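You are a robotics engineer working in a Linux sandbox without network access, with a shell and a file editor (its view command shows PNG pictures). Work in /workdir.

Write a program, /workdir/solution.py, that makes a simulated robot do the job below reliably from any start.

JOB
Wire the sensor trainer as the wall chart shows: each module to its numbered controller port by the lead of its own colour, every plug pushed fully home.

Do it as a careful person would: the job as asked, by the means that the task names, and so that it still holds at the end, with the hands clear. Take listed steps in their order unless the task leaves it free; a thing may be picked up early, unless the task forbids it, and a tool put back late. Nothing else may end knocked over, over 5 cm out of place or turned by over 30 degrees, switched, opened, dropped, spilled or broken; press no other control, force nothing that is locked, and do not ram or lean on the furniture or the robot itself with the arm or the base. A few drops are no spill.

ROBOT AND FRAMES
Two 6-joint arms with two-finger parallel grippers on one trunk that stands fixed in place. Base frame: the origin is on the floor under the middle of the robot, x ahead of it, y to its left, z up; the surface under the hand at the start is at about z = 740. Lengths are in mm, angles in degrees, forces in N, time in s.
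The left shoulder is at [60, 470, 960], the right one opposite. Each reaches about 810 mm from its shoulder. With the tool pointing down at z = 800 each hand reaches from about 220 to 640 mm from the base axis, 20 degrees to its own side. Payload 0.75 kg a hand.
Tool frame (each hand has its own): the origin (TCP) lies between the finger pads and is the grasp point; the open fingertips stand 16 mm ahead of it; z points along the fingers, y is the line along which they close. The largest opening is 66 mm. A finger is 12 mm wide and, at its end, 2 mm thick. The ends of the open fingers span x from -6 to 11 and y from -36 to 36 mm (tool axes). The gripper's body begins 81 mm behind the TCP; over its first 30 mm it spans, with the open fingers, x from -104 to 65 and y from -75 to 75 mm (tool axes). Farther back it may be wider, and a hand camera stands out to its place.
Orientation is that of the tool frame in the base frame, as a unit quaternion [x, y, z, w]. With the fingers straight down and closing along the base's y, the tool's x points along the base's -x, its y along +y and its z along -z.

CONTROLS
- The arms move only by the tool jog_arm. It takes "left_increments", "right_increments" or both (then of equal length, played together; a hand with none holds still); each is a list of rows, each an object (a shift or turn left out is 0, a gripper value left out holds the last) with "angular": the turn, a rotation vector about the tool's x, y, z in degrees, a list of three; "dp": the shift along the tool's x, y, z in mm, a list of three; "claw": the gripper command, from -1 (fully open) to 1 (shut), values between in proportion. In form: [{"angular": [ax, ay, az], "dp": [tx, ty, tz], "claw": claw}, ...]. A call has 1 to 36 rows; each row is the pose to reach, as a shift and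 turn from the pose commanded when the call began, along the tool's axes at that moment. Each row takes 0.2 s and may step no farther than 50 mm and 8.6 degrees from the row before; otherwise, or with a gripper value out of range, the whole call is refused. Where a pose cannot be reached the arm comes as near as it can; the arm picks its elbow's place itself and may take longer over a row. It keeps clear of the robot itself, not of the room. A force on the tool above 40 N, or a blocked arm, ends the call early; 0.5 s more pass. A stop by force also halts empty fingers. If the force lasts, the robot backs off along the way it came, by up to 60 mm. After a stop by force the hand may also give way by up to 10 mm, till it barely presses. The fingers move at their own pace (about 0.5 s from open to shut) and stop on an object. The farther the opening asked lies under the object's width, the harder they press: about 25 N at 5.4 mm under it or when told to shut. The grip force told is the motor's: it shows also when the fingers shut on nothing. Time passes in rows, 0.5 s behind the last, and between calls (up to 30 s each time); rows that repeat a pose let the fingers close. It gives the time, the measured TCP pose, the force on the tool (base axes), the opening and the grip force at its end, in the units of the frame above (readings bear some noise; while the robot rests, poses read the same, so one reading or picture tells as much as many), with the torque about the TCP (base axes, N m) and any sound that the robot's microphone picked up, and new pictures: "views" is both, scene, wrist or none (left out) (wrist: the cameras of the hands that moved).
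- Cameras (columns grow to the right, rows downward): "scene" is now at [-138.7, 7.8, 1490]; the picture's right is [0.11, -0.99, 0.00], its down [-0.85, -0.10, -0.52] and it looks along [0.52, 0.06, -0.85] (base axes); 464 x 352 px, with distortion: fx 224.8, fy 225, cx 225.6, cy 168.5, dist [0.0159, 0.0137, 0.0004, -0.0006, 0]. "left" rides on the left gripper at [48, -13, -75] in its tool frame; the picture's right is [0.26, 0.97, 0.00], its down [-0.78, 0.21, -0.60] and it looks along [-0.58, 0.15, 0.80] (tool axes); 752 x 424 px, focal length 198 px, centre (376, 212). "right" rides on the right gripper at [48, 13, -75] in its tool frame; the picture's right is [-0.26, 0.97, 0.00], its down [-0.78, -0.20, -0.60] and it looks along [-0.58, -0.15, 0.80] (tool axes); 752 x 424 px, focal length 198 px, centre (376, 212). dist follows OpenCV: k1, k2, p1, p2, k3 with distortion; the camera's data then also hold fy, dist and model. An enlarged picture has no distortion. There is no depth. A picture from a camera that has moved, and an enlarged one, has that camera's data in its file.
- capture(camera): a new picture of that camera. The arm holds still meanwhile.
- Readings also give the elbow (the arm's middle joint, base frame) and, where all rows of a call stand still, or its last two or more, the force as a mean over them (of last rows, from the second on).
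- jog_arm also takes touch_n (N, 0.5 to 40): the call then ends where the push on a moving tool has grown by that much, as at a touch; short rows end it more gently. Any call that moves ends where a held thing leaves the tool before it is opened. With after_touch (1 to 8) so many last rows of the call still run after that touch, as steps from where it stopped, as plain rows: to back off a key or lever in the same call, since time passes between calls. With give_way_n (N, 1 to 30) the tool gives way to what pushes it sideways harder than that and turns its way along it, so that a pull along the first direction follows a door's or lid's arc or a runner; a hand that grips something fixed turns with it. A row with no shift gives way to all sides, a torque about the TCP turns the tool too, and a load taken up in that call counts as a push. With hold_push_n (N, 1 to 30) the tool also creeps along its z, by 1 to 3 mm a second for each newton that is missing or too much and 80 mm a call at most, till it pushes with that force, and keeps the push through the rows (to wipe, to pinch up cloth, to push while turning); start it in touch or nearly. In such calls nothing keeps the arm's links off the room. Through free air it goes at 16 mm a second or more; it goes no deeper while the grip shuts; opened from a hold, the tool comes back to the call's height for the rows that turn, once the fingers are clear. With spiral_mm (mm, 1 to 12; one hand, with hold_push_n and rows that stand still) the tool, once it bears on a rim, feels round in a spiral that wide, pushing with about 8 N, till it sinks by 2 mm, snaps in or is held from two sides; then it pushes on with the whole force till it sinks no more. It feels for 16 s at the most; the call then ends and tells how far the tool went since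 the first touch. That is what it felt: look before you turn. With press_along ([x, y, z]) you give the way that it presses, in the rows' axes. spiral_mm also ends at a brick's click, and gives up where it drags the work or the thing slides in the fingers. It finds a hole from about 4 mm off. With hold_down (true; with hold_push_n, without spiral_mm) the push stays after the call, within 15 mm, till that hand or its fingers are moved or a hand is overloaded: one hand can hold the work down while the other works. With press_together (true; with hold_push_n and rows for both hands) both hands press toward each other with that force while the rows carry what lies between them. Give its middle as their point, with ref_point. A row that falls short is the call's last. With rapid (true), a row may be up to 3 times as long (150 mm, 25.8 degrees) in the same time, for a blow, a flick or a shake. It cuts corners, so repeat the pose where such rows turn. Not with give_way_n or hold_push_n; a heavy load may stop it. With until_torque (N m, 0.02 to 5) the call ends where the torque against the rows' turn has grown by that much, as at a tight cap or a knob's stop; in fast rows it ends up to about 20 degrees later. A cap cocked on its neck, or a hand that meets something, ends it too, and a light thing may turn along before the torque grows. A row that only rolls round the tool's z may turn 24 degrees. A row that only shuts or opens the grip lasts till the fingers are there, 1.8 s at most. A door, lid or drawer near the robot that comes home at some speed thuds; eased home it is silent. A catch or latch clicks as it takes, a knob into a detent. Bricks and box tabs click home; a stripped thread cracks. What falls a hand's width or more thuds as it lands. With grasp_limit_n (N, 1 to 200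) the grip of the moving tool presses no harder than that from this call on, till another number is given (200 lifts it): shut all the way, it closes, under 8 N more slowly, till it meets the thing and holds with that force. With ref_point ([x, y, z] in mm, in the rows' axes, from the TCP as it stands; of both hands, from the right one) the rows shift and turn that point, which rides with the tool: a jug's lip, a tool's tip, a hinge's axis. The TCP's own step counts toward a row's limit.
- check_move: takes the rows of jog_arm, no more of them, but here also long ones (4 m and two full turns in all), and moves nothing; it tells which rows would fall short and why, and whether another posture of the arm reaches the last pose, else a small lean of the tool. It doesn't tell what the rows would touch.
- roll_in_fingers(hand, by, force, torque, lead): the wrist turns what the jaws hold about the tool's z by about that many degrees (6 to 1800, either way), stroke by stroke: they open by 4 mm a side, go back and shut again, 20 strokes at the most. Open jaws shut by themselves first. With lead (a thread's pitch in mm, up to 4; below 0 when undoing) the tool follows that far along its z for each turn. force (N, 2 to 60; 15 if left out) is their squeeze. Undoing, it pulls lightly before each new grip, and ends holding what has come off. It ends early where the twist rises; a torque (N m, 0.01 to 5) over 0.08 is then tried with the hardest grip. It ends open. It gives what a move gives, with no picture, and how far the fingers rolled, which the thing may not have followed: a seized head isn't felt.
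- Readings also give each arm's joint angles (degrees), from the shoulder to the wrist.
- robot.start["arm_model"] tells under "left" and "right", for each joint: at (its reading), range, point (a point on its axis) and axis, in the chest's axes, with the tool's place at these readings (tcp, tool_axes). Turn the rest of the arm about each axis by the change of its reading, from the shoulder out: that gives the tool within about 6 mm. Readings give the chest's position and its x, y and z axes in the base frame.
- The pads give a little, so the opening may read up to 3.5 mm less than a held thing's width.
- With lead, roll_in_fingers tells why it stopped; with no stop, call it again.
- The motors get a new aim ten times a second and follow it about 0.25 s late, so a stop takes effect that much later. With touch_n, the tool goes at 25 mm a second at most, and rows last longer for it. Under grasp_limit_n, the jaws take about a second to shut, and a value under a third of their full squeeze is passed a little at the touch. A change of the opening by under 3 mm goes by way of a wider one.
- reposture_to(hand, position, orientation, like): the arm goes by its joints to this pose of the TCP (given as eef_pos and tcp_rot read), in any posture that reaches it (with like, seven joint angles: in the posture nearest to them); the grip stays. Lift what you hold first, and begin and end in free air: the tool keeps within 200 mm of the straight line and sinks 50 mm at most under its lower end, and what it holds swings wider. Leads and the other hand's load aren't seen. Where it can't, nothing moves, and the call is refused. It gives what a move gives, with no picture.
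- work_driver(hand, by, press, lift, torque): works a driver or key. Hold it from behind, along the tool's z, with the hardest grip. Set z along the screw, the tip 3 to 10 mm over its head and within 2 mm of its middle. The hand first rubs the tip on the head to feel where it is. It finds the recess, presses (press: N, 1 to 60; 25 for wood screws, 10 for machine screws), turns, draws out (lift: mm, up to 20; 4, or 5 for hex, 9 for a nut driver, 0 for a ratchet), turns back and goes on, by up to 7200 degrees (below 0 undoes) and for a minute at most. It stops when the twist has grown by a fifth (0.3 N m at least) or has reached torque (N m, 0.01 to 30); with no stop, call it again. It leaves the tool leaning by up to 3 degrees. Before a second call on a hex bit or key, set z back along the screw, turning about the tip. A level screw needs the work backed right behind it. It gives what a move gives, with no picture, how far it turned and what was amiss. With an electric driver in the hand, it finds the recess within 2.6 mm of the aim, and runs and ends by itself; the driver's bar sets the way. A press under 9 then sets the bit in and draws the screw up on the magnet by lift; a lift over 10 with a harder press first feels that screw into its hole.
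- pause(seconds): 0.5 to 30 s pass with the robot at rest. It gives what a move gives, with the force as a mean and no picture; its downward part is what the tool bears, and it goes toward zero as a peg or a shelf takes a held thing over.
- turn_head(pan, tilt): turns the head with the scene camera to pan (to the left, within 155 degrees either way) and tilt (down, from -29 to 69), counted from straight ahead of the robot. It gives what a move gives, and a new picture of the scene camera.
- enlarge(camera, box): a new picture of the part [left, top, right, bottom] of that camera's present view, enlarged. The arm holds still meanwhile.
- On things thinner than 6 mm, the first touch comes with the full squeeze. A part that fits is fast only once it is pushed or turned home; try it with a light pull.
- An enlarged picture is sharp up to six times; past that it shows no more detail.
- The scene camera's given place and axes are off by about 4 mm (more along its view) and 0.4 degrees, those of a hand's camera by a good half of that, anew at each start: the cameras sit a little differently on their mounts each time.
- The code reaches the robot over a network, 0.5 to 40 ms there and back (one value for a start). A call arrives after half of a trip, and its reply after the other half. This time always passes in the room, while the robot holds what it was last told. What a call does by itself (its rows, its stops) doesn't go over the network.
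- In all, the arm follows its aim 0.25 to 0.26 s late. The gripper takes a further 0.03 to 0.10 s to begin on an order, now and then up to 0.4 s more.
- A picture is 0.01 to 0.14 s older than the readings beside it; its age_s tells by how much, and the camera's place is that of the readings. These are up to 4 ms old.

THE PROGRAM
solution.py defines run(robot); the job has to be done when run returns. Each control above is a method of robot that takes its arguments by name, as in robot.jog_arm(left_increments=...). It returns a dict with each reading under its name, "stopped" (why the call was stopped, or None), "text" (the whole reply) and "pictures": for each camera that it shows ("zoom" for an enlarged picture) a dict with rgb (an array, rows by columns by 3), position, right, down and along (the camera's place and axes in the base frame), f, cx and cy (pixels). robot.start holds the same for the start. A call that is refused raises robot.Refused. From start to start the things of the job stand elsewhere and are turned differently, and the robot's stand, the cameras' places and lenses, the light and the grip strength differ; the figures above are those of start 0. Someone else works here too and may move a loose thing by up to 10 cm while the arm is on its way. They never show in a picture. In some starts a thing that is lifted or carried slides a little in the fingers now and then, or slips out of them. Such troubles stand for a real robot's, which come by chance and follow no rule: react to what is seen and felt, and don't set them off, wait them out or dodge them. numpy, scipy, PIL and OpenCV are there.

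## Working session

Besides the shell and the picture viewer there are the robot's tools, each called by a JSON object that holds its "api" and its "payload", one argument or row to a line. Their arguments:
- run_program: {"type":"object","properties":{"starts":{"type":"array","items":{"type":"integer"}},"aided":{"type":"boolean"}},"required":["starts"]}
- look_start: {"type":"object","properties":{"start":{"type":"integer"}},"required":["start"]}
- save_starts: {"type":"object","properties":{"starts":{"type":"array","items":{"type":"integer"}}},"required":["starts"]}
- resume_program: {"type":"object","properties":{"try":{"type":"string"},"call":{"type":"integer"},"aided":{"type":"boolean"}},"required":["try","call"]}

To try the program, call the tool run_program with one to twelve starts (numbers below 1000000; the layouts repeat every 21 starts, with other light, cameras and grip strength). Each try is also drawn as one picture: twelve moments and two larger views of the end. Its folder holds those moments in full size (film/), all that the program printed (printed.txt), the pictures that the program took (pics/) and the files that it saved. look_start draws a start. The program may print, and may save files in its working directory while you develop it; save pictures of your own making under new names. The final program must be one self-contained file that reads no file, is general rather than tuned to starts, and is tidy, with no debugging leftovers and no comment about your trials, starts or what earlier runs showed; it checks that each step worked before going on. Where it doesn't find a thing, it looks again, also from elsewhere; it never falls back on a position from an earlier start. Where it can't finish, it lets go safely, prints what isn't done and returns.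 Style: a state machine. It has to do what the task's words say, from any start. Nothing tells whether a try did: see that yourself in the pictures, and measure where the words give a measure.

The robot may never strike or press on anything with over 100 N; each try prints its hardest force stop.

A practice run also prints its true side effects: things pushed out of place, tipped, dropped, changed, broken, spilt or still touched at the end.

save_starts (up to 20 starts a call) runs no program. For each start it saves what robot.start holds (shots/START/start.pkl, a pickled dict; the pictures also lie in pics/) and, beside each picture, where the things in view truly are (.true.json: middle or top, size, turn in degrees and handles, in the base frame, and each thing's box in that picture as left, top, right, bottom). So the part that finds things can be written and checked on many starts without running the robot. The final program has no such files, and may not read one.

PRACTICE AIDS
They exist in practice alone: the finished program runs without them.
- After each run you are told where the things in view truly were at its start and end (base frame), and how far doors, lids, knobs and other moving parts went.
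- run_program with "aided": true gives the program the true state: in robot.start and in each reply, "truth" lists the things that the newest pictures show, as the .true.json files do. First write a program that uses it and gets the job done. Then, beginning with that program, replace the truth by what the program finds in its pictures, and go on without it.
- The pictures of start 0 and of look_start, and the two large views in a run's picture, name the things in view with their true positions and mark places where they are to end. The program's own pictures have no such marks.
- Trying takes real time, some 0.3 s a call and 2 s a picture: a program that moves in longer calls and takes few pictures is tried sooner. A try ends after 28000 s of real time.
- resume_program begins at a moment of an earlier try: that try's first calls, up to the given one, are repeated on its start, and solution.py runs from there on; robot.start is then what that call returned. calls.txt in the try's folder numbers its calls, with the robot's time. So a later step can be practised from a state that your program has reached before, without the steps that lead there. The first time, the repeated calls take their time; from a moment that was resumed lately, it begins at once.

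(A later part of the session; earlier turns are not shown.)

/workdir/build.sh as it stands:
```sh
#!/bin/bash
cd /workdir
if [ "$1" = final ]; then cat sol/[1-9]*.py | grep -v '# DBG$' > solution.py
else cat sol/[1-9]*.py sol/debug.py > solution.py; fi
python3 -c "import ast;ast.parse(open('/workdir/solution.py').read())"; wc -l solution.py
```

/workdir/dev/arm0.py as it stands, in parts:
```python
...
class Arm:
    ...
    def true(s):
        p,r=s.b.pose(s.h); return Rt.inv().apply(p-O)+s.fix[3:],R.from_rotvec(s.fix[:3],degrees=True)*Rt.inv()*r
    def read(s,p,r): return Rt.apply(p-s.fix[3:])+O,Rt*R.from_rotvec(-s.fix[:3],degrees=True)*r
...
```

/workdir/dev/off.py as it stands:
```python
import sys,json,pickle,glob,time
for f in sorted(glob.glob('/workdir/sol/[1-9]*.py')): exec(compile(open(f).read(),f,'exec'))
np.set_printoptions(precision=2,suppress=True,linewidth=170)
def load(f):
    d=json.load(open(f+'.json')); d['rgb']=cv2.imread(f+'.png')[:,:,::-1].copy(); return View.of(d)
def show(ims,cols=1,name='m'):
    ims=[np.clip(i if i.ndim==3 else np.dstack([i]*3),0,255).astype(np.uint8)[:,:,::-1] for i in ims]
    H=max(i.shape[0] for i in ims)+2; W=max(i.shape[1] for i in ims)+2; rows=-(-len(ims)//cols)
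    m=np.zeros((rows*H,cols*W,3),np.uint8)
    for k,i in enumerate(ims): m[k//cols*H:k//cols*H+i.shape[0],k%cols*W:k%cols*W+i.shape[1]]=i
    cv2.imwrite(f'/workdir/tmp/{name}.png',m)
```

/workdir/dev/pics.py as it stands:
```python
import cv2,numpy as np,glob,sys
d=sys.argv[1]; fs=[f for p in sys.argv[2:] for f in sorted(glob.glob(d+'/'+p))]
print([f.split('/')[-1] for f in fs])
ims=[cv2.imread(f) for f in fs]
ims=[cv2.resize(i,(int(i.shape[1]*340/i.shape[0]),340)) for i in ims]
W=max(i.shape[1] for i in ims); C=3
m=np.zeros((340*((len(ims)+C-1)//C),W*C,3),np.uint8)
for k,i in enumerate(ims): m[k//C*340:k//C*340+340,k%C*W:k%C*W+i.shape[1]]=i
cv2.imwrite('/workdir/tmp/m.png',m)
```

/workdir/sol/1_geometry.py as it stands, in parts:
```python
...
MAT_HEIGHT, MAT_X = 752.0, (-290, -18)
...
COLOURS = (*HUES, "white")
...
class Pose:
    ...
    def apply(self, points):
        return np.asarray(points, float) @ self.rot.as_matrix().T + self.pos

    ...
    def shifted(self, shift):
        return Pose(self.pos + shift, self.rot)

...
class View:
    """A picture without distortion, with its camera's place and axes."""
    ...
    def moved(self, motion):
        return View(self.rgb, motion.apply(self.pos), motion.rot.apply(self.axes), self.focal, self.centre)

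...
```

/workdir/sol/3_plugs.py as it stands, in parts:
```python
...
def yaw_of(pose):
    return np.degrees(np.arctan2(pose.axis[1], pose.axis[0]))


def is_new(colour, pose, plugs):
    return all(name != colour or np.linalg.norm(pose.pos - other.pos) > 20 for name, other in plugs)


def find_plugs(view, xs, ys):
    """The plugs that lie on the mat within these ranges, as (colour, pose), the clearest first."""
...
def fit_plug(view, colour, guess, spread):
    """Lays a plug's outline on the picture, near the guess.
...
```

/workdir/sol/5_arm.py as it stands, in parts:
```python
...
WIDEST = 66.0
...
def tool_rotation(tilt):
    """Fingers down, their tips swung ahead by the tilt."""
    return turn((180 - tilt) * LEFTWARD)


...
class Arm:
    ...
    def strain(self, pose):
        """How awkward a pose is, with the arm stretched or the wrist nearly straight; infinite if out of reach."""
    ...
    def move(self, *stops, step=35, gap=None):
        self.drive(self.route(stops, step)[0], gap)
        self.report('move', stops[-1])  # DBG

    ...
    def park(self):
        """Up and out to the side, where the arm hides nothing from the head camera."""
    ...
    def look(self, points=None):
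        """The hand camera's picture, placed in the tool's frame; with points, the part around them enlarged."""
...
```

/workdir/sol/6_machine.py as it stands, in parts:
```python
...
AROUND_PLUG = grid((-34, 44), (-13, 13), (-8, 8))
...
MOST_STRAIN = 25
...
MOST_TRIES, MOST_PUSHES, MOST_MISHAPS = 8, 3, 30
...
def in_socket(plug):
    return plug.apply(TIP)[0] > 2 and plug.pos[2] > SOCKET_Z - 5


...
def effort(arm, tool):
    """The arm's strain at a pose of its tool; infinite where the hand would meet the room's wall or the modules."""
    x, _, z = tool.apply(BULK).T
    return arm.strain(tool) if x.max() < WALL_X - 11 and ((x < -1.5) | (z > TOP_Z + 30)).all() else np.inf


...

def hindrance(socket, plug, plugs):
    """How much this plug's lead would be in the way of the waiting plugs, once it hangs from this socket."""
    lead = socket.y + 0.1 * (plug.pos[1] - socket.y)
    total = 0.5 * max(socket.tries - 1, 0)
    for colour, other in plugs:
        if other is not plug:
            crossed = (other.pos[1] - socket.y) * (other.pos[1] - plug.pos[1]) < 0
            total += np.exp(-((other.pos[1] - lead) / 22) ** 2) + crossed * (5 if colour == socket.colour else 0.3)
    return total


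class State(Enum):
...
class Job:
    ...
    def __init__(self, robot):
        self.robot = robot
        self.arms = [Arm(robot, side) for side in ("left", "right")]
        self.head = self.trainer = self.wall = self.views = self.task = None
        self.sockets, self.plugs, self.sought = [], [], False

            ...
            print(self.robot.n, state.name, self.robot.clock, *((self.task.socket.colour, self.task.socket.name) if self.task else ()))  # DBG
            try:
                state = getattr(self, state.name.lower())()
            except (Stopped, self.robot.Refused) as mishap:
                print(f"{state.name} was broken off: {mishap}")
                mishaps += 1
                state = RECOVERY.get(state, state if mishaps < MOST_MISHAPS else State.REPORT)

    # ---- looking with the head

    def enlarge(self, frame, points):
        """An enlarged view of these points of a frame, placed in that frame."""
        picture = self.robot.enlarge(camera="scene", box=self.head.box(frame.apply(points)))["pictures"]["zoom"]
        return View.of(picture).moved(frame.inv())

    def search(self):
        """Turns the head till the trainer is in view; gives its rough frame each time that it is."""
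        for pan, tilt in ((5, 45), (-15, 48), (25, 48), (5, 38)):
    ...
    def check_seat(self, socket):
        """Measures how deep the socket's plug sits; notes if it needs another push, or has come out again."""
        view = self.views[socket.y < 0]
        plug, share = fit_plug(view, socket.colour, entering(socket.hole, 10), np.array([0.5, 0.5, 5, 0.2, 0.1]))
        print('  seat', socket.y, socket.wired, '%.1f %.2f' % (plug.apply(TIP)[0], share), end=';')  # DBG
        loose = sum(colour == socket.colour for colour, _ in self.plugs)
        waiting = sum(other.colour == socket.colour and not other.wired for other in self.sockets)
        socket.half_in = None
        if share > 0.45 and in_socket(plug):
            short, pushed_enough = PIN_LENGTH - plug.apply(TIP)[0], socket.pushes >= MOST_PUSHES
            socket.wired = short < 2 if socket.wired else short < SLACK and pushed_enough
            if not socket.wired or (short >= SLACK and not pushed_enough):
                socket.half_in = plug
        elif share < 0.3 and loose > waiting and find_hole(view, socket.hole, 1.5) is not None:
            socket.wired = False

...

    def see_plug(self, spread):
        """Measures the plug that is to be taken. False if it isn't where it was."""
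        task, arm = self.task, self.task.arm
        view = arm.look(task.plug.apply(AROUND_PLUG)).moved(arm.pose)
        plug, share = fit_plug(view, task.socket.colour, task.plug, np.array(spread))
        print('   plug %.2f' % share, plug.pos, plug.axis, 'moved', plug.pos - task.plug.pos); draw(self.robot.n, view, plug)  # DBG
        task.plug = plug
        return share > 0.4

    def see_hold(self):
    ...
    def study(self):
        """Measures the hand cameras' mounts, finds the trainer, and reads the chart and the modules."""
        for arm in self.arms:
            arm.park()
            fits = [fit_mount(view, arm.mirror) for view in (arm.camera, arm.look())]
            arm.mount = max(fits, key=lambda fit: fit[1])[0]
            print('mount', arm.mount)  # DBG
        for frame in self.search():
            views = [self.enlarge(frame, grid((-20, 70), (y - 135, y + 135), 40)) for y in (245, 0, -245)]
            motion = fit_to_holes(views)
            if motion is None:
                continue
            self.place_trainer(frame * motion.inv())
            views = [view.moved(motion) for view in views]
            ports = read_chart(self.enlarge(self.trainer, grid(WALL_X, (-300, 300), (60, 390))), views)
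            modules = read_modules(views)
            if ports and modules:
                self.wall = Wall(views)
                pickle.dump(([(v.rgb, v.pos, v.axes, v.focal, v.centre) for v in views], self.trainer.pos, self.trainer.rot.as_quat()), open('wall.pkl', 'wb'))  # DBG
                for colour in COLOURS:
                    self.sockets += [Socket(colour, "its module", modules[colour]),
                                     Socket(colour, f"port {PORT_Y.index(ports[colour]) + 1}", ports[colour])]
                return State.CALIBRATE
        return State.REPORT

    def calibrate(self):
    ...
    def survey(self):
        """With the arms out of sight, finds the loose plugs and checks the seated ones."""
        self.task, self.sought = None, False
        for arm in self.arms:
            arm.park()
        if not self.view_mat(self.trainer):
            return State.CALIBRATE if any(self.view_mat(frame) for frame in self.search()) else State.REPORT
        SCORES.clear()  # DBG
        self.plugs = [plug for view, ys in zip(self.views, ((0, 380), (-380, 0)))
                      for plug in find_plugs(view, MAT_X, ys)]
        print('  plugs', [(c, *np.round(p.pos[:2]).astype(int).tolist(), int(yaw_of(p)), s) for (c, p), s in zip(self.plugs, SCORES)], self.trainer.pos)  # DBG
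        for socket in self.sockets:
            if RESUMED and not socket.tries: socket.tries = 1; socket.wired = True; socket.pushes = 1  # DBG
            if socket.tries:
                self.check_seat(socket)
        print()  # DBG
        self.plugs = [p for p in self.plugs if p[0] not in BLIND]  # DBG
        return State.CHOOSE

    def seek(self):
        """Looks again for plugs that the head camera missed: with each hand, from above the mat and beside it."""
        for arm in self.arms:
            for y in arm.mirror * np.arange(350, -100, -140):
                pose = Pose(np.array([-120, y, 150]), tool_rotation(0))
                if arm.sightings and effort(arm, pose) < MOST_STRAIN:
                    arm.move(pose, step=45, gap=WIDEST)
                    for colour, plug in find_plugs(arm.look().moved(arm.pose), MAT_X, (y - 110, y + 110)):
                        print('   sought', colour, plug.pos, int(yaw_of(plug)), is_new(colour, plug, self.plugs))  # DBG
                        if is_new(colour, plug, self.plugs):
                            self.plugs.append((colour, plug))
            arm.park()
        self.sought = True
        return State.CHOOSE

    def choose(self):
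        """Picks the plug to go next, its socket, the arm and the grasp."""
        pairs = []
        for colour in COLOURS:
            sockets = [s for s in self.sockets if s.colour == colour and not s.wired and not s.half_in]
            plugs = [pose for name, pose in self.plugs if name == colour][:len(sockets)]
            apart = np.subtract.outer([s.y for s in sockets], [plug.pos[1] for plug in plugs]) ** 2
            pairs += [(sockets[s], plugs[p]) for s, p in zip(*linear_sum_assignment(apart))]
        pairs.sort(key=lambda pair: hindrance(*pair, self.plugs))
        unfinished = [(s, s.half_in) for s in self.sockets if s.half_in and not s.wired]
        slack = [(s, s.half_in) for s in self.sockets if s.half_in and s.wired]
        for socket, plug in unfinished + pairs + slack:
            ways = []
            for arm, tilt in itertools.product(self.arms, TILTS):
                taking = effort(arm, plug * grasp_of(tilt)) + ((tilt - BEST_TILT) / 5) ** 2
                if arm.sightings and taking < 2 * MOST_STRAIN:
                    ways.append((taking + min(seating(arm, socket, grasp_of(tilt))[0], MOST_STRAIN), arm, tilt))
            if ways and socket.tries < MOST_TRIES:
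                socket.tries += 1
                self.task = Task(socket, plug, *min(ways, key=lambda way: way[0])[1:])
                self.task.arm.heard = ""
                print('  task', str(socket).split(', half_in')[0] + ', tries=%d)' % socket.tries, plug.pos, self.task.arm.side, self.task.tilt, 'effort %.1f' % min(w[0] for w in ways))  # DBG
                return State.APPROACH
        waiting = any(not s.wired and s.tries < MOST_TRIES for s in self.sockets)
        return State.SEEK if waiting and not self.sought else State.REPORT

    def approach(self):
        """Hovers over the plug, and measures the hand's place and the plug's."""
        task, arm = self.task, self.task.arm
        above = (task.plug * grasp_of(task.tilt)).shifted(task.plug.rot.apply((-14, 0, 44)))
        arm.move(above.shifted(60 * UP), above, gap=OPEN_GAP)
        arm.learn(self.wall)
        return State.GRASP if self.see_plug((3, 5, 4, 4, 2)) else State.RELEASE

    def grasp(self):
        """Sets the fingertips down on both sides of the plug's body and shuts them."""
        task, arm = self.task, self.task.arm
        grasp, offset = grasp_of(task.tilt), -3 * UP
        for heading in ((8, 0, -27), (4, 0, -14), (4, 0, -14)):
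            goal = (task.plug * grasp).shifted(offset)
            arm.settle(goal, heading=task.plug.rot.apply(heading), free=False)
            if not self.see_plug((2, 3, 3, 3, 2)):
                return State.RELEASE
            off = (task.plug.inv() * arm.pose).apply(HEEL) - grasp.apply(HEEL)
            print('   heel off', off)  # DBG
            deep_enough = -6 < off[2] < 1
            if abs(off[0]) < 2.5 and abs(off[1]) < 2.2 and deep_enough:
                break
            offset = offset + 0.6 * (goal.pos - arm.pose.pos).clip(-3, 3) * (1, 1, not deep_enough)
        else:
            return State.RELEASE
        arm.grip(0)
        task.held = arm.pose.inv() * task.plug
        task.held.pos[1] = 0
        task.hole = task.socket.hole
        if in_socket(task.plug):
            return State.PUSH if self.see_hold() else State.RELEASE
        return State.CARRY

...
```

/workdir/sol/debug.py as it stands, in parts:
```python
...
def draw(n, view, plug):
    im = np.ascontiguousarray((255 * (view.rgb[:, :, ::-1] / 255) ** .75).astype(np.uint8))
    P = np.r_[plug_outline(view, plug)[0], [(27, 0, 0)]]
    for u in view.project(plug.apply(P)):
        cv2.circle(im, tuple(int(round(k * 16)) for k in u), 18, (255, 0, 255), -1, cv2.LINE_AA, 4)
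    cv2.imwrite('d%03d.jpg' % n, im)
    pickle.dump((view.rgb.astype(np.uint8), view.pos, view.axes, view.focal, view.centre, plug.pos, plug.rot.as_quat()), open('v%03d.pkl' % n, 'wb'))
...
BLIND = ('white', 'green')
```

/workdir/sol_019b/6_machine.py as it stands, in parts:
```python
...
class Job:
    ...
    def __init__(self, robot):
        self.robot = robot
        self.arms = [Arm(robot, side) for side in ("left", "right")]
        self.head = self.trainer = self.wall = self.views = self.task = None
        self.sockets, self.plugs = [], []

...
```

View /workdir/tmp/m.png

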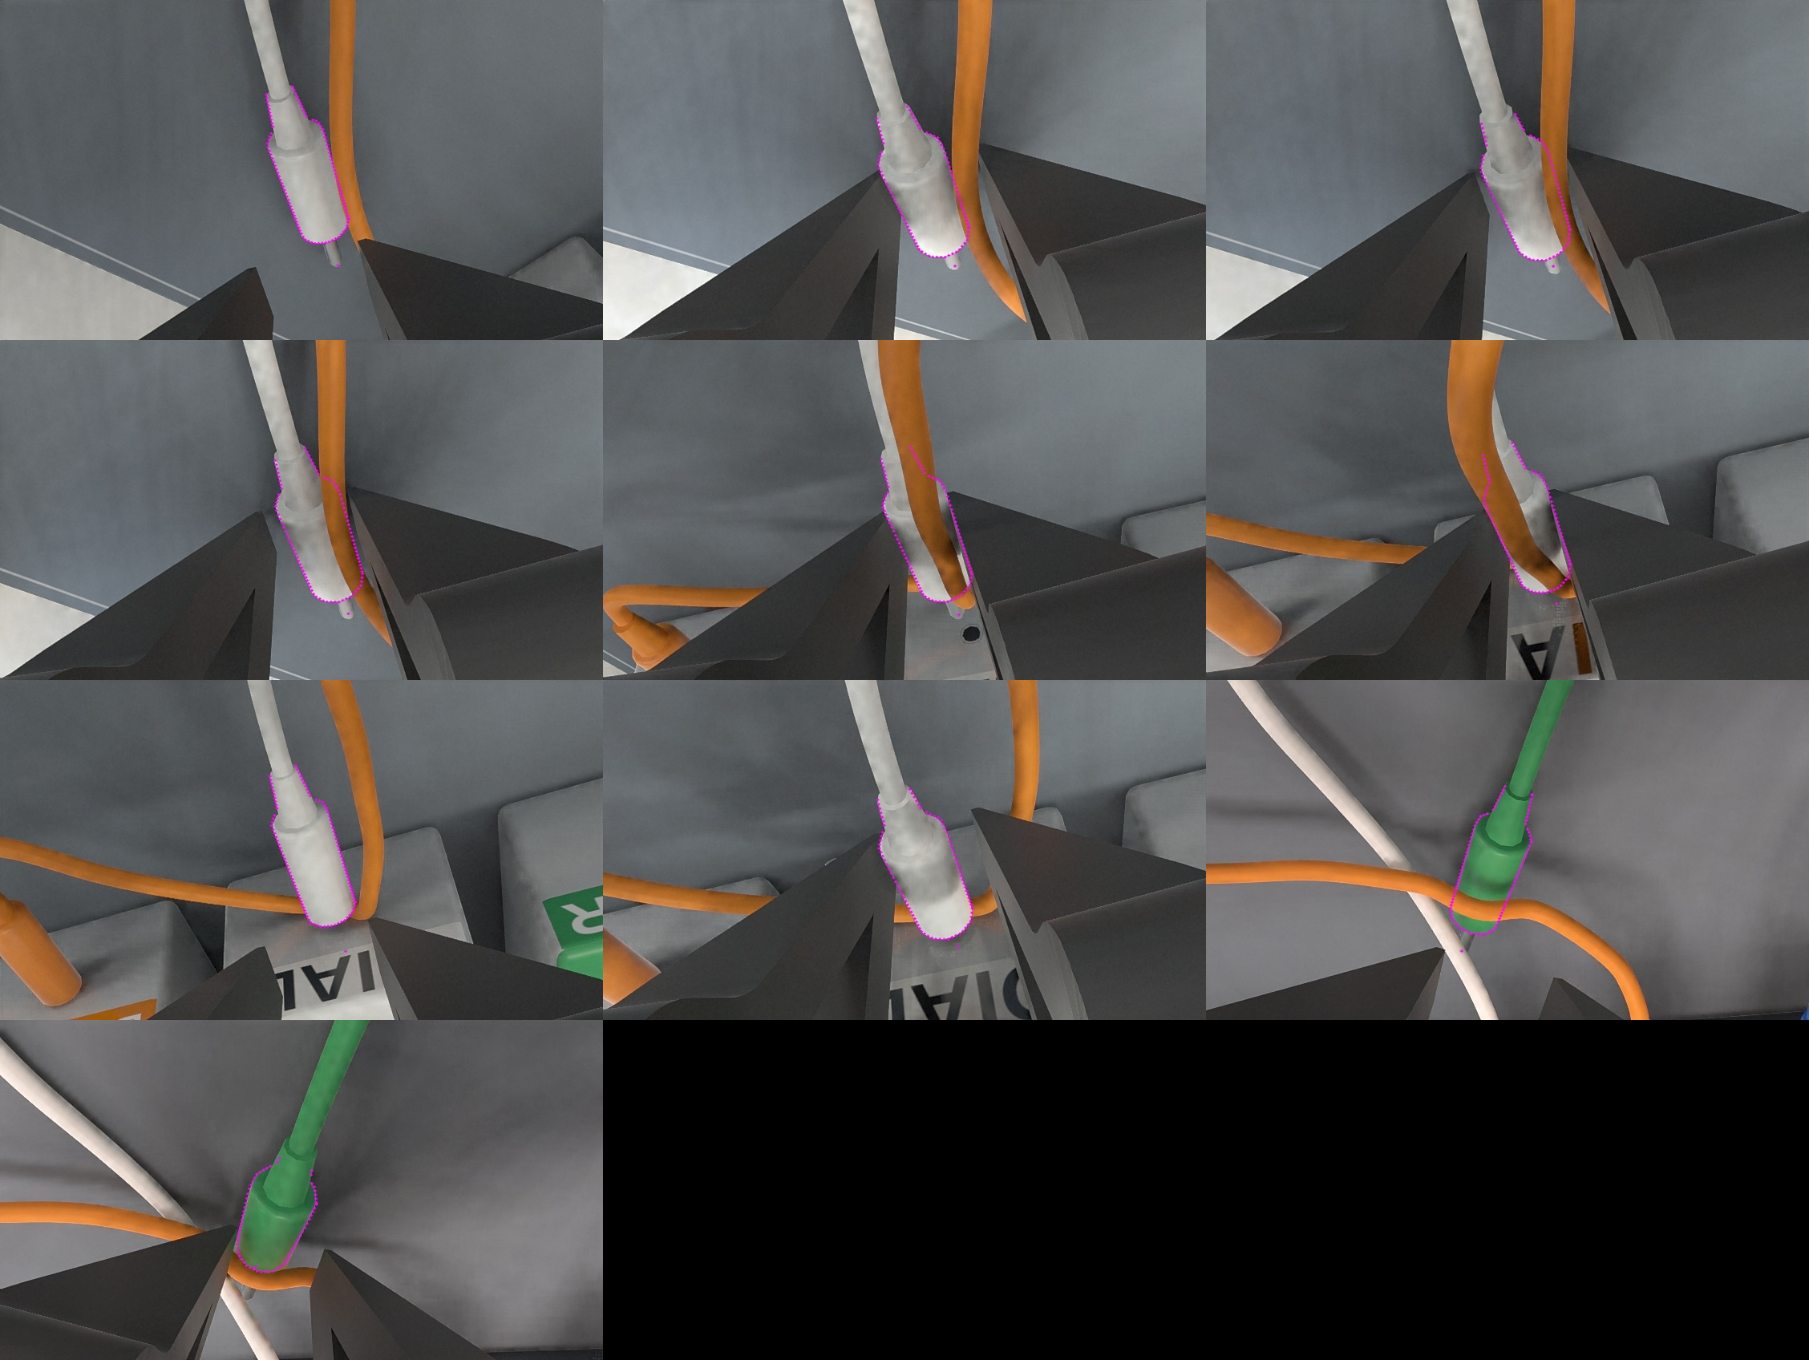

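```bash
cd /workdir; grep -A22 '^411 APPROACH' runs/021_start119/printed.txt | cut -c1-220; grep -A4 '^348 APPROACH' runs/021_start119/printed.txt | cut -c1-220; python3 dev/pics.py runs/021_start119 'd351.jpg' 'd41[4-9].jpg' 'd420.jpg' 'd572.jpg'
```

```text
411 APPROACH 451.8 white its module
   412 move right [ -84.76 -311.81   62.72] err [-1.84 -0.06 -0.92] [-0.29  0.37 -0.07] F [1.5 0.5 1.7] gap 18.3
   locate 3 3 3 [ 0.12  0.27 -0.02 -0.59  0.   -0.31]
   locate 3 3 3 [ 0.17  0.88 -0.28 -0.83  0.36  0.6 ]
   plug 0.93 [ -71.72 -321.31    9.34] [ 0.83 -0.55  0.01] moved [-4.11  0.53  3.34]
414 GRASP 455.0 white its module
   415 settle right [ -75.11 -315.6    24.66] err [0.39 3.21 4.75] [ 0.07 -0.27  0.51] F [-10.8  -7.6  11.6] gap 17.1 [-0.3   0.44  0.25 -0.05 -0.33  0.41]
   plug 0.78 [ -72.77 -320.6     9.6 ] [ 0.82 -0.57 -0.02] moved [-1.05  0.7   0.26]
   heel off [-0.15  2.99  1.5 ]
   417 settle right [ -75.96 -317.67   24.39] err [0.36 2.45 5.86] [ 0.01 -0.27  0.15] F [-11.5  -6.8  12.7] gap 17.1 [-0.27  0.56  0.26 -0.05 -0.63  0.14]
   plug 0.80 [ -72.06 -321.14    9.34] [ 0.81 -0.59 -0.02] moved [ 0.71 -0.54 -0.26]
   heel off [-0.81  0.63  1.44]
   419 settle right [ -76.51 -318.11   23.78] err [-0.54  3.87  7.32] [-0.05 -0.29  0.48] F [-11.9  -6.6  17.5] gap 16.7 [-0.48  0.76  0.22 -0.05 -0.76  0.31]
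   plug 0.85 [ -72.24 -321.14    8.84] [ 0.8  -0.6   0.01] moved [-0.17 -0.   -0.5 ]
   heel off [-1.36 -0.1   1.75]
420 RELEASE 460.8 white its module
   421 move right [-127.58 -309.69  123.75] err [-0.67  0.97 -3.03] [-0.13  0.22 -0.09] F [ 4.8  4.9 -3.1] gap 18.3
421 SURVEY 462.6 white its module
   locate 15 13 13 [ 0.06  0.    0.04 -0.02  0.06 -0.07]
   locate 19 16 16 [ 0.01  0.01  0.04 -0.03 -0.09  0.09]
  plugs [('white', -69, -323, -36, 1.18), ('green', -69, -86, -24, 0.99)] [555.26 113.91 751.17]
  seat 320 True 14.0 0.64;  seat 54 True 13.4 0.67;  seat -320 True 13.3 0.64;  seat -54 True 14.0 0.63;  seat 245 True 13.5 0.61;  seat 18 True 13.6 0.63;  seat 90 True 13.5 0.63;  seat 170 True 13.9 0.57;  seat -18 Tru
424 CHOOSE 464.6
348 APPROACH 385.0 white its module
   349 move right [ -83.82 -307.81   63.03] err [-1.17  0.85 -0.6 ] [-0.32  0.2  -0.35] F [-0.2  1.3  3. ] gap 17.7
   locate 3 3 3 [ 0.21  0.12 -0.17 -0.1  -0.38  0.22]
   locate 3 3 3 [ 0.28  0.74 -0.49 -0.14  0.06  1.01]
   plug 0.21 [ -64.91 -319.42    8.82] [ 0.78 -0.62 -0.04] moved [ 2.9  -0.    2.82]
['d351.jpg', 'd414.jpg', 'd416.jpg', 'd418.jpg', 'd420.jpg', 'd572.jpg']
```

View /workdir/tmp/m.png

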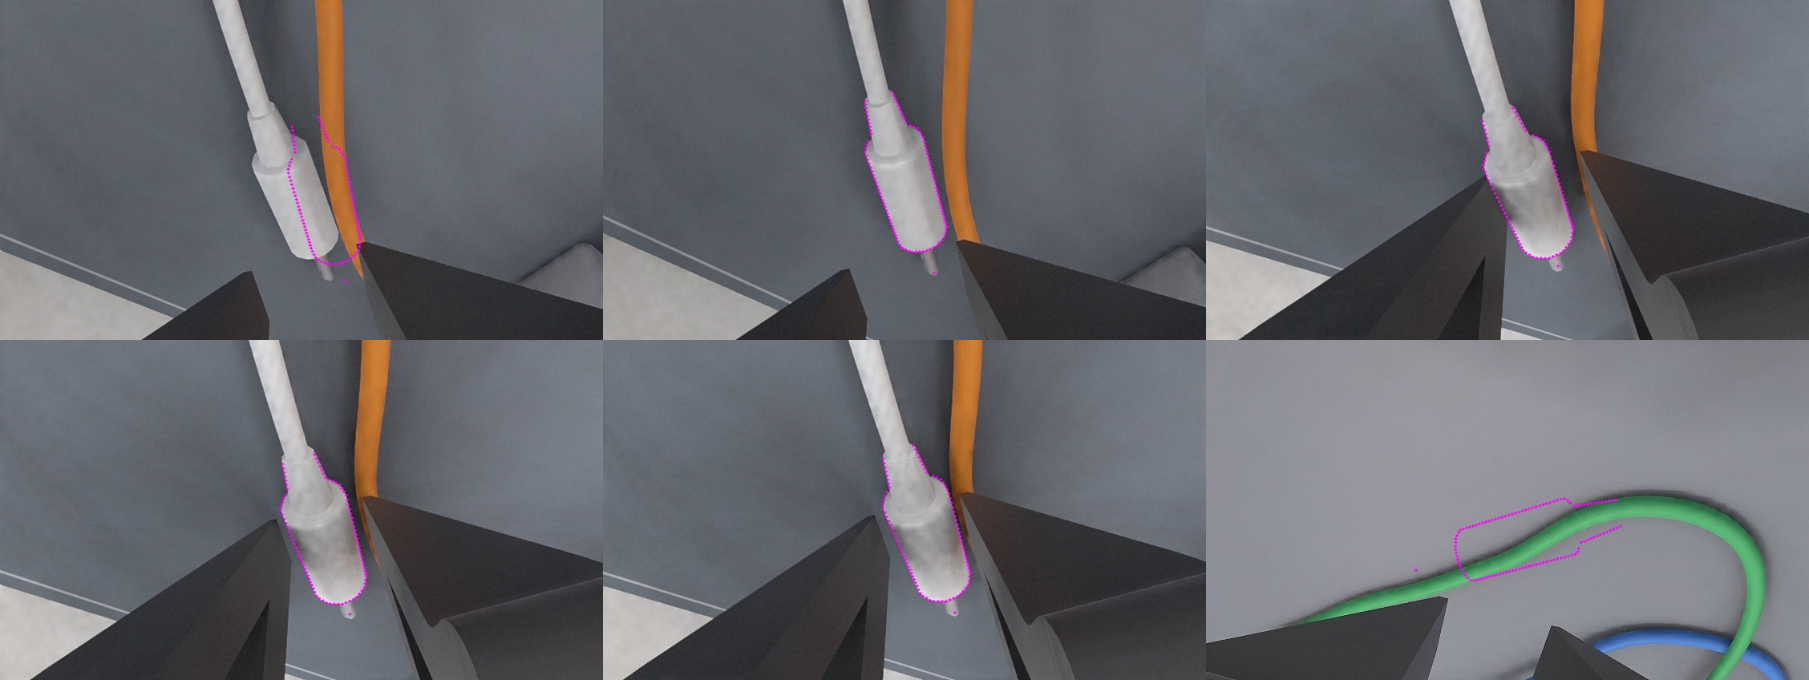

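```bash
cd /workdir; python3 - <<'E'
def sub(f, a, b):
    f='/workdir/sol/'+f
    s=open(f).read(); assert a in s, (f,a); open(f,'w').write(s.replace(a,b))
s=open('/workdir/sol/6_machine.py').read()
i=s.index('    def seek(self):'); j=s.index('    def choose(self):')
s=s[:i]+'''    def seek(self):
        """Looks again for plugs that the head camera missed: with each hand, from above the mat and beside it."""
        for arm in self.arms:
            for y in arm.mirror * np.arange(350, -100, -140):
                pose = Pose(np.array([-120, y, 150]), tool_rotation(0))
                if not self.missing() or not arm.sightings or effort(arm, pose) >= MOST_STRAIN:
                    continue
                arm.move(pose, step=45, gap=WIDEST)
                for colour, guess in find_plugs(arm.look().moved(arm.pose), MAT_X, (y - 110, y + 110)):
                    if colour in self.missing() and is_new(colour, guess, self.plugs):
                        plug, share = see_plug(arm, colour, guess, (3, 5, 4, 4, 1))
                        print('   sought', colour, guess.pos, plug.pos, int(yaw_of(plug)), share)  # DBG
                        if share > 0.5 and not in_socket(plug):
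                            self.plugs.append((colour, plug))
            arm.park()
        return State.CHOOSE

'''+s[j:]
open('/workdir/sol/6_machine.py','w').write(s)
sub('6_machine.py','''not in BLIND]  # DBG
        return State.CHOOSE
''','''not in BLIND]  # DBG
        return State.SEEK if self.missing() else State.CHOOSE
''')
sub('6_machine.py','''        waiting = any(not s.wired and s.tries < MOST_TRIES for s in self.sockets)
        return State.SEEK if waiting and not self.sought else State.REPORT
''','''        return State.REPORT
''')
sub('6_machine.py','self.sockets, self.plugs, self.sought = [], [], False','self.sockets, self.plugs = [], []')
sub('6_machine.py','self.task, self.sought = None, False','self.task = None')
sub('6_machine.py','''    # ---- looking with the head
''','''    def loose(self, colour):
        return [pose for name, pose in self.plugs if name == colour]

    def empty(self, colour):
        return [s for s in self.sockets if s.colour == colour and not s.wired and not s.half_in]

    def missing(self):
        """The colours that have more empty sockets than known loose plugs."""
        return [colour for colour in COLOURS if len(self.empty(colour)) > len(self.loose(colour))]

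    # ---- looking with the head
''')
sub('6_machine.py','''        loose = sum(colour == socket.colour for colour, _ in self.plugs)
        waiting = sum(other.colour == socket.colour and not other.wired for other in self.sockets)
''','''        spare = len(self.loose(socket.colour)) > len(self.empty(socket.colour))
''')
sub('6_machine.py','elif share < 0.3 and loose > waiting and','elif share < 0.3 and spare and')
sub('6_machine.py','''            sockets = [s for s in self.sockets if s.colour == colour and not s.wired and not s.half_in]
            plugs = [pose for name, pose in self.plugs if name == colour][:len(sockets)]
''','''            sockets = self.empty(colour)
            plugs = self.loose(colour)[:len(sockets)]
''')
sub('6_machine.py','''    def see_plug(self, spread):
        """Measures the plug that is to be taken. False if it isn't where it was."""
        task, arm = self.task, self.task.arm
        view = arm.look(task.plug.apply(AROUND_PLUG)).moved(arm.pose)
        plug, share = fit_plug(view, task.socket.colour, task.plug, np.array(spread))
        print('   plug %.2f' % share, plug.pos, plug.axis, 'moved', plug.pos - task.plug.pos); draw(self.robot.n, view, plug)  # DBG
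        task.plug = plug
        return share > 0.4
''','''    def see_target(self, spread):
        """Measures the plug that is to be taken. False if it isn't where it was."""
        task = self.task
        task.plug, share = see_plug(task.arm, task.socket.colour, task.plug, spread)
        return share > 0.4
''')
sub('6_machine.py','self.see_plug(','self.see_target(')
sub('6_machine.py','''def hindrance(''','''def see_plug(arm, colour, guess, spread):
    """Fits a plug in a hand camera's enlargement; from guesses all around, where the first gives no clear fit."""
    view = arm.look(guess.apply(AROUND_PLUG)).moved(arm.pose)
    fits = []
    for shift in ((0, 0, 0), (0, 6, 0), (0, -6, 0), (6, 0, 0), (-6, 0, 0)):
        fits.append(fit_plug(view, colour, guess.shifted(guess.rot.apply(shift)), np.array(spread)))
        if fits[-1][1] > 0.55:
            break
    plug, share = max(fits, key=lambda fit: fit[1]); print('   plug %.2f' % share, plug.pos, plug.axis, 'moved', plug.pos - guess.pos, len(fits)); draw(arm.robot.n, view, plug)  # DBG
    return max(fits, key=lambda fit: fit[1])


def hindrance(''')
sub('6_machine.py','''            goal = (task.plug * grasp).shifted(offset)
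''','''            goal = (task.plug * grasp).shifted(offset)
            if arm.strain(goal) == np.inf:
                return State.RELEASE
''')
E
./build.sh
cat > dev/g16.py <<'E'
exec(open('/workdir/dev/off.py').read())
import re
# re-fit recorded APPROACH views from guesses that are off by up to 9 mm
rng=np.random.default_rng(0)
res=[]
for d in sys.argv[1:]:
    L=open(d+'/printed.txt').read().split('\n')
    for i,l in enumerate(L):
        m=re.match(r'(\d+) GRASP [\d.]+ (\w+)',l)
        if not m: continue
        rgb,pos,axes,f,c,pp,pq=pickle.load(open(d+'/v%03d.pkl'%int(m[1]),'rb'))
        view=View(rgb.astype(np.float32),pos,axes,f,c); true=Pose(pp,Rotation.from_quat(pq))
        a=rng.uniform(0,6.3); r=rng.uniform(4,10)
        guess=true.shifted((r*np.cos(a),r*np.sin(a),rng.normal()*2))
        fits=[]
        for shift in ((0,0,0),(0,6,0),(0,-6,0),(6,0,0),(-6,0,0)):
            fits.append(fit_plug(view,m[2],guess.shifted(guess.rot.apply(shift)),np.array((3,5,4,4,2.))))
            if fits[-1][1]>.55: break
        p,sh=max(fits,key=lambda x:x[1])
        res.append((r,fits[0][1],np.linalg.norm(fits[0][0].pos-pp),len(fits),sh,np.linalg.norm(p.pos-pp)))
res=np.array(res); print(len(res),'first ok',((res[:,1]>.4)&(res[:,2]<3)).sum(),'multi ok',((res[:,4]>.4)&(res[:,5]<3)).sum())
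print(res[~((res[:,4]>.4)&(res[:,5]<3))])
E
python3 dev/g16.py runs/020_*
```

```text
1302 solution.py
57 first ok 39 multi ok 57
[]
```

{"api": "run_program", "payload": {
  "starts": [119,120]
}}

```text
start 119: the program ran to its end; ended at 564 s after 547 calls; force stops 0; side effects: none; picture: runs/022_start119/film.png
truly, at the start (base frame, mm): red patch lead middle [349.0, 285.0, 754.0]; red plug middle [470.0, 313.0, 758.0], turned -89.0 degrees; red plug middle [471.0, 261.0, 758.0], turned -89.0 degrees; yellow patch lead middle [348.0, 403.0, 754.0]; yellow plug middle [469.0, 431.0, 758.0], turned -89.0 degrees; yellow plug middle [469.0, 379.0, 758.0], turned -89.0 degrees; blue patch lead middle [351.0, 167.0, 754.0]; blue plug middle [472.0, 195.0, 758.0], turned -89.0 degrees; blue plug middle [472.0, 143.0, 758.0], turned -89.0 degrees; green patch lead middle [352.0, 49.0, 754.0]; green plug middle [474.0, 25.0, 758.0], turned -89.0 degrees; white patch lead middle [355.0, -187.0, 754.0]; white plug middle [476.0, -159.0, 758.0], turned -89.0 degrees; white plug middle [477.0, -211.0, 758.0], turned -89.0 degrees; orange patch lead middle [353.0, -69.0, 754.0]; orange plug middle [475.0, -41.0, 758.0], turned -89.0 degrees
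truly, at the end (base frame, mm): red patch lead middle [430.0, 294.0, 766.0]; red plug middle [527.0, 430.0, 780.0], turned -89.0 degrees; red plug middle [531.0, 165.0, 780.0], turned -90.0 degrees; yellow patch lead middle [422.0, 242.0, 767.0]; yellow plug middle [528.0, 355.0, 780.0], turned -89.0 degrees; yellow plug middle [531.0, 129.0, 780.0], turned -90.0 degrees; blue patch lead middle [418.0, 183.0, 763.0]; blue plug middle [529.0, 280.0, 780.0], turned -89.0 degrees; blue plug middle [532.0, 93.0, 780.0], turned -90.0 degrees; green patch lead middle [431.0, 72.0, 765.0]; green plug middle [530.0, 200.0, 780.0], turned -89.0 degrees; green plug middle [534.0, -59.0, 780.0], turned -91.0 degrees; white patch lead middle [418.0, -58.0, 766.0]; white plug middle [533.0, 20.0, 780.0], turned -88.0 degrees; white plug middle [535.0, -135.0, 780.0], turned -89.0 degrees; orange patch lead middle [435.0, -77.0, 767.0]
0.4] gap 10.5
   push 12 tip [14.18 -0.04  3.42]
526 RELEASE 538.4 red port 2
   529 move left [-71.42  51.9  143.97] err [-0.1  -1.13 -0.33] [ 0.07 -0.22 -0.49] F [ 6.5 -5.9 -2.3] gap 17.7
529 SURVEY 542.4 red port 2
   locate 14 13 13 [0.06 0.   0.03 0.03 0.07 0.01]
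   locate 17 14 14 [ 0.01 -0.    0.05 -0.   -0.07  0.05]
  plugs [] [548.66 114.08 751.17]
  seat 320 True 13.6 0.58;  seat 54 True 13.9 0.65;  seat -320 True 13.5 0.66;  seat -54 True 13.2 0.66;  seat 245 True 13.7 0.61;  seat 18 True 13.6 0.75;  seat -170 True 13.6 0.69;  seat 90 True 13.4 0.55;  seat 170 True 13.8 0.55;  seat -18 True 13.2 0.64;  seat -245 True 13.9 0.82;  seat -90 True 15.0 0.56;
532 CHOOSE 544.0
  task Socket(colour='orange', name='port 5', y=-54, wired=np.True_, tries=2) [-13.79 -54.22  28.  ] left 27 effort 1.0
532 APPROACH 544.0 orange port 5
   533 move left [-35.8  -55.48  85.85] err [-2.4  -0.95 -0.  ] [ 0.03  0.3  -0.57] F [ 2.  -1.7  2.5] gap 17.7
   locate 16 16 16 [ 0.05  0.08 -0.06  0.23  0.38 -1.43]
   learn left cost 10 16 0 slop [0.01 0.03 0.03 0.17 0.15 0.55] jump [ 0.18  0.22 -0.8 ] [-0.52  0.24 -0.21  0.37 -0.16  2.64  2.47  3.58  6.33  0.12 -0.36 -0.05  0.45 -2.2   1.28]
   plug 0.89 [-13.9  -54.38  30.91] [ 1.    0.02 -0.  ] moved [-0.11 -0.16  2.92] 1
535 GRASP 549.6 orange port 5
   536 settle left [-20.56 -55.24  42.1 ] err [-0.79 -0.74  0.41] [-0.04  0.25 -0.39] F [-7.5  8.9  2.4] gap 17.7 [-0.    0.08  0.01 -0.42 -0.01  0.61]
   plug 0.91 [-14.64 -54.13  30.53] [1.   0.02 0.01] moved [-0.73  0.25 -0.38] 1
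   heel off [-0.73 -0.89 -2.3 ]
   held 0.67 [-0.84  0.68 12.6 ] tilt 26.4 yaw 1.4 tip [-25.01   1.32  24.62]
540 PUSH 554.2 orange port 5
   541 press left [-19.78 -54.75  41.8 ] err [-0.47  0.42  0.1 ] [ 0.31 -0.3  -0.53] F [-27.8  12.9   2.9] gap 10.5
   push 12 tip [13.6   0.64  2.96]
541 RELEASE 557.4 orange port 5
   544 move left [-77.14 -56.82 143.23] err [-1.29 -1.7  -0.02] [ 0.09  0.03 -0.37] F [ 7.4 -9.8 -2. ] gap 17.7
544 SURVEY 561.5 orange port 5
   locate 14 13 13 [ 0.06  0.    0.04 -0.05  0.1   0.01]
   locate 16 14 14 [ 0.02  0.    0.07 -0.03 -0.06  0.04]
  plugs [] [548.7  114.06 751.17]
  seat 320 True 13.4 0.60;  seat 54 True 13.6 0.71;  seat -320 True 13.5 0.65;  seat -54 True 13.5 0.63;  seat 245 True 13.9 0.62;  seat 18 True 13.7 0.68;  seat -170 True 14.0 0.77;  seat 90 True 13.6 0.64;  seat 170 True 13.6 0.65;  seat -18 True 13.3 0.61;  seat -245 True 13.9 0.78;  seat -90 True 15.1 0.61;
547 CHOOSE 563.4
547 REPORT 563.4

start 120: the program ran to its end; ended at 569 s after 542 calls; force stops 0; side effects: none; picture: runs/022_start120/film.png
truly, at the start (base frame, mm): red patch lead middle [355.0, 232.0, 754.0]; red plug middle [476.0, 259.0, 758.0], turned -90.0 degrees; red plug middle [476.0, 207.0, 758.0], turned -90.0 degrees; yellow patch lead middle [354.0, 351.0, 754.0]; yellow plug middle [475.0, 377.0, 758.0], turned -90.0 degrees; yellow plug middle [475.0, 325.0, 758.0], turned -90.0 degrees; blue patch lead middle [355.0, 115.0, 754.0]; blue plug middle [477.0, 141.0, 758.0], turned -90.0 degrees; blue plug middle [477.0, 89.0, 758.0], turned -90.0 degrees; green patch lead middle [356.0, -4.0, 754.0]; green plug middle [477.0, 23.0, 758.0], turned -90.0 degrees; green plug middle [478.0, -29.0, 758.0],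 turned -90.0 degrees; white patch lead middle [357.0, -240.0, 754.0]; white plug middle [479.0, -213.0, 758.0], turned -90.0 degrees; white plug middle [479.0, -265.0, 758.0], turned -90.0 degrees; orange patch lead middle [357.0, -121.0, 754.0]
truly, at the end (base frame, mm): red patch lead middle [438.0, 240.0, 766.0]; red plug middle [539.0, 111.0, 780.0], turned -90.0 degrees; yellow patch lead middle [431.0, 187.0, 767.0]; yellow plug middle [540.0, 75.0, 780.0], turned -90.0 degrees; blue patch lead middle [426.0, 130.0, 763.0]; blue plug middle [538.0, 226.0, 780.0], turned -89.0 degrees; blue plug middle [540.0, 39.0, 780.0], turned -90.0 degrees; green patch lead middle [440.0, 18.0, 766.0]; green plug middle [539.0, 146.0, 780.0], turned -89.0 degrees; green plug middle [542.0, -113.0, 780.0], turned -89.0 degrees; white patch lead middle [426.0, -112.0, 766.0]; white plug middle [541.0, -34.0, 780.0], turned -89.0 degrees; white plug middle [543.0, -189.0, 780.0], turned -89.0 degrees; orange patch lead middle [443.0, -131.0, 768.0]; orange plug middle [540.0, 2.0, 780.0], turned -88.0 degrees; orange plug middle [544.0, -264.0, 780.0], turned -89.0 degrees
 settle right [ -73.57 -201.2    20.06] err [1.02 1.39 2.76] [ 0.38 -0.17  0.14] F [-4.6 -3.5  6.3] gap 17.9 [ 0.03  0.28  0.08 -0.16  0.11  0.23]
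   plug 0.86 [ -69.79 -204.44    5.92] [ 0.78 -0.63 -0.  ] moved [ 0.53 -0.61 -0.64] 1
   heel off [-0.45  0.81  0.39]
524 CARRY 549.4 orange its module
   525 move right [ -73.34 -202.12   45.05] err [-0.15 -1.12 -3.2 ] [-0.19  0.02  0.12] F [ 1.5  0.2 -3.7] gap 10.6
   held 0.64 [ 1.99 -0.64 12.64] tilt 23.5 yaw -1.1 tip [-22.76  -1.18  23.4 ]
   seating 0.0 0
   527 settle right [ -43.33 -318.88   41.51] err [0.89 0.64 1.12] [ 0.04 -0.32 -0.08] F [-5.7 -1.9  1.9] gap 10.6 [-0.08  0.07  0.05  0.48  0.09 -0.57]
   locate 6 6 6 [0.05 0.01 0.14 0.58 0.13 0.52]
   learn right cost 6 6 0 slop [-0.04 -0.03 -0.03 -0.35  0.18 -0.26] jump [0.16 0.06 0.17] [ 1.01  0.54 -0.01 -2.67 -0.3  -1.34  5.85  7.61  3.73  0.19 -0.53 -0.01  0.19 -0.04 -1.33]
528 AIM 553.8 orange its module
   held 0.61 [ 1.65 -0.73 13.21] tilt 23.1 yaw -0.8 tip [-23.18  -1.11  23.81]
   hole [ 0.   -0.02 -0.54] tip [-11.85   0.64   0.89]
529 ENTER 553.8 orange its module
   530 settle right [ -37.68 -318.69   43.52] err [ 0.28 -0.09 -1.36] [-0.01 -0.08  0.22] F [-6.4 -2.3  1.6] gap 10.6 [ 0.04 -0.17 -0.05  0.12  0.33  0.11]
   creep -7 [-0.51  0.52  0.19] across 0.48
   creep -4.5 [ 0.34 -0.13  0.65] across 0.74
   creep -2 [ 0.78 -0.11  0.3 ] across 0.66
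   mouth [-0.81 -0.07  0.82] across 0.34 [-7.3 -2.8  2.2]
   535 press right [ -27.55 -319.99   40.41] err [ 1.72 -0.37 -0.09] [ 0.05 -0.07  0.33] F [-11.2  -1.6  -3. ] gap 10.6
   entered [ 3.15 -0.36  0.18]
535 PUSH 561.2 orange its module
   heard snap stopped None 10.6 31.2 
   536 press right [ -15.62 -319.99   41.11] err [1.08 0.   0.7 ] [-0.08 -0.01  0.05] F [-19.6  -3.8  -1.9] gap 10.6
   push 12 tip [15.08 -0.34  0.89]
536 RELEASE 563.0 orange its module
   539 move right [ -71.28 -321.38  141.86] err [-0.77 -0.47 -1.03] [-0.1   0.11  0.24] F [ 5.7  3.2 -3.1] gap 17.6
539 SURVEY 567.0 orange its module
   locate 13 12 12 [ 0.03 -0.   -0.09 -0.72  0.22 -0.09]
   locate 15 13 13 [-0.05 -0.   -0.19 -1.76  0.07  0.3 ]
  plugs [] [555.07  63.73 758.68]
  seat 320 True 13.7 0.63;  seat 54 True 13.7 0.65;  seat -320 True 14.0 0.68;  seat -54 True 13.7 0.65;  seat 245 True 13.8 0.61;  seat 18 True 13.9 0.70;  seat -170 True 14.2 0.59;  seat 90 True 13.8 0.65;  seat 170 True 13.4 0.58;  seat -18 True 13.5 0.72;  seat -245 True 14.1 0.82;  seat -90 True 15.0 0.89;
542 CHOOSE 568.8
542 REPORT 568.8
```

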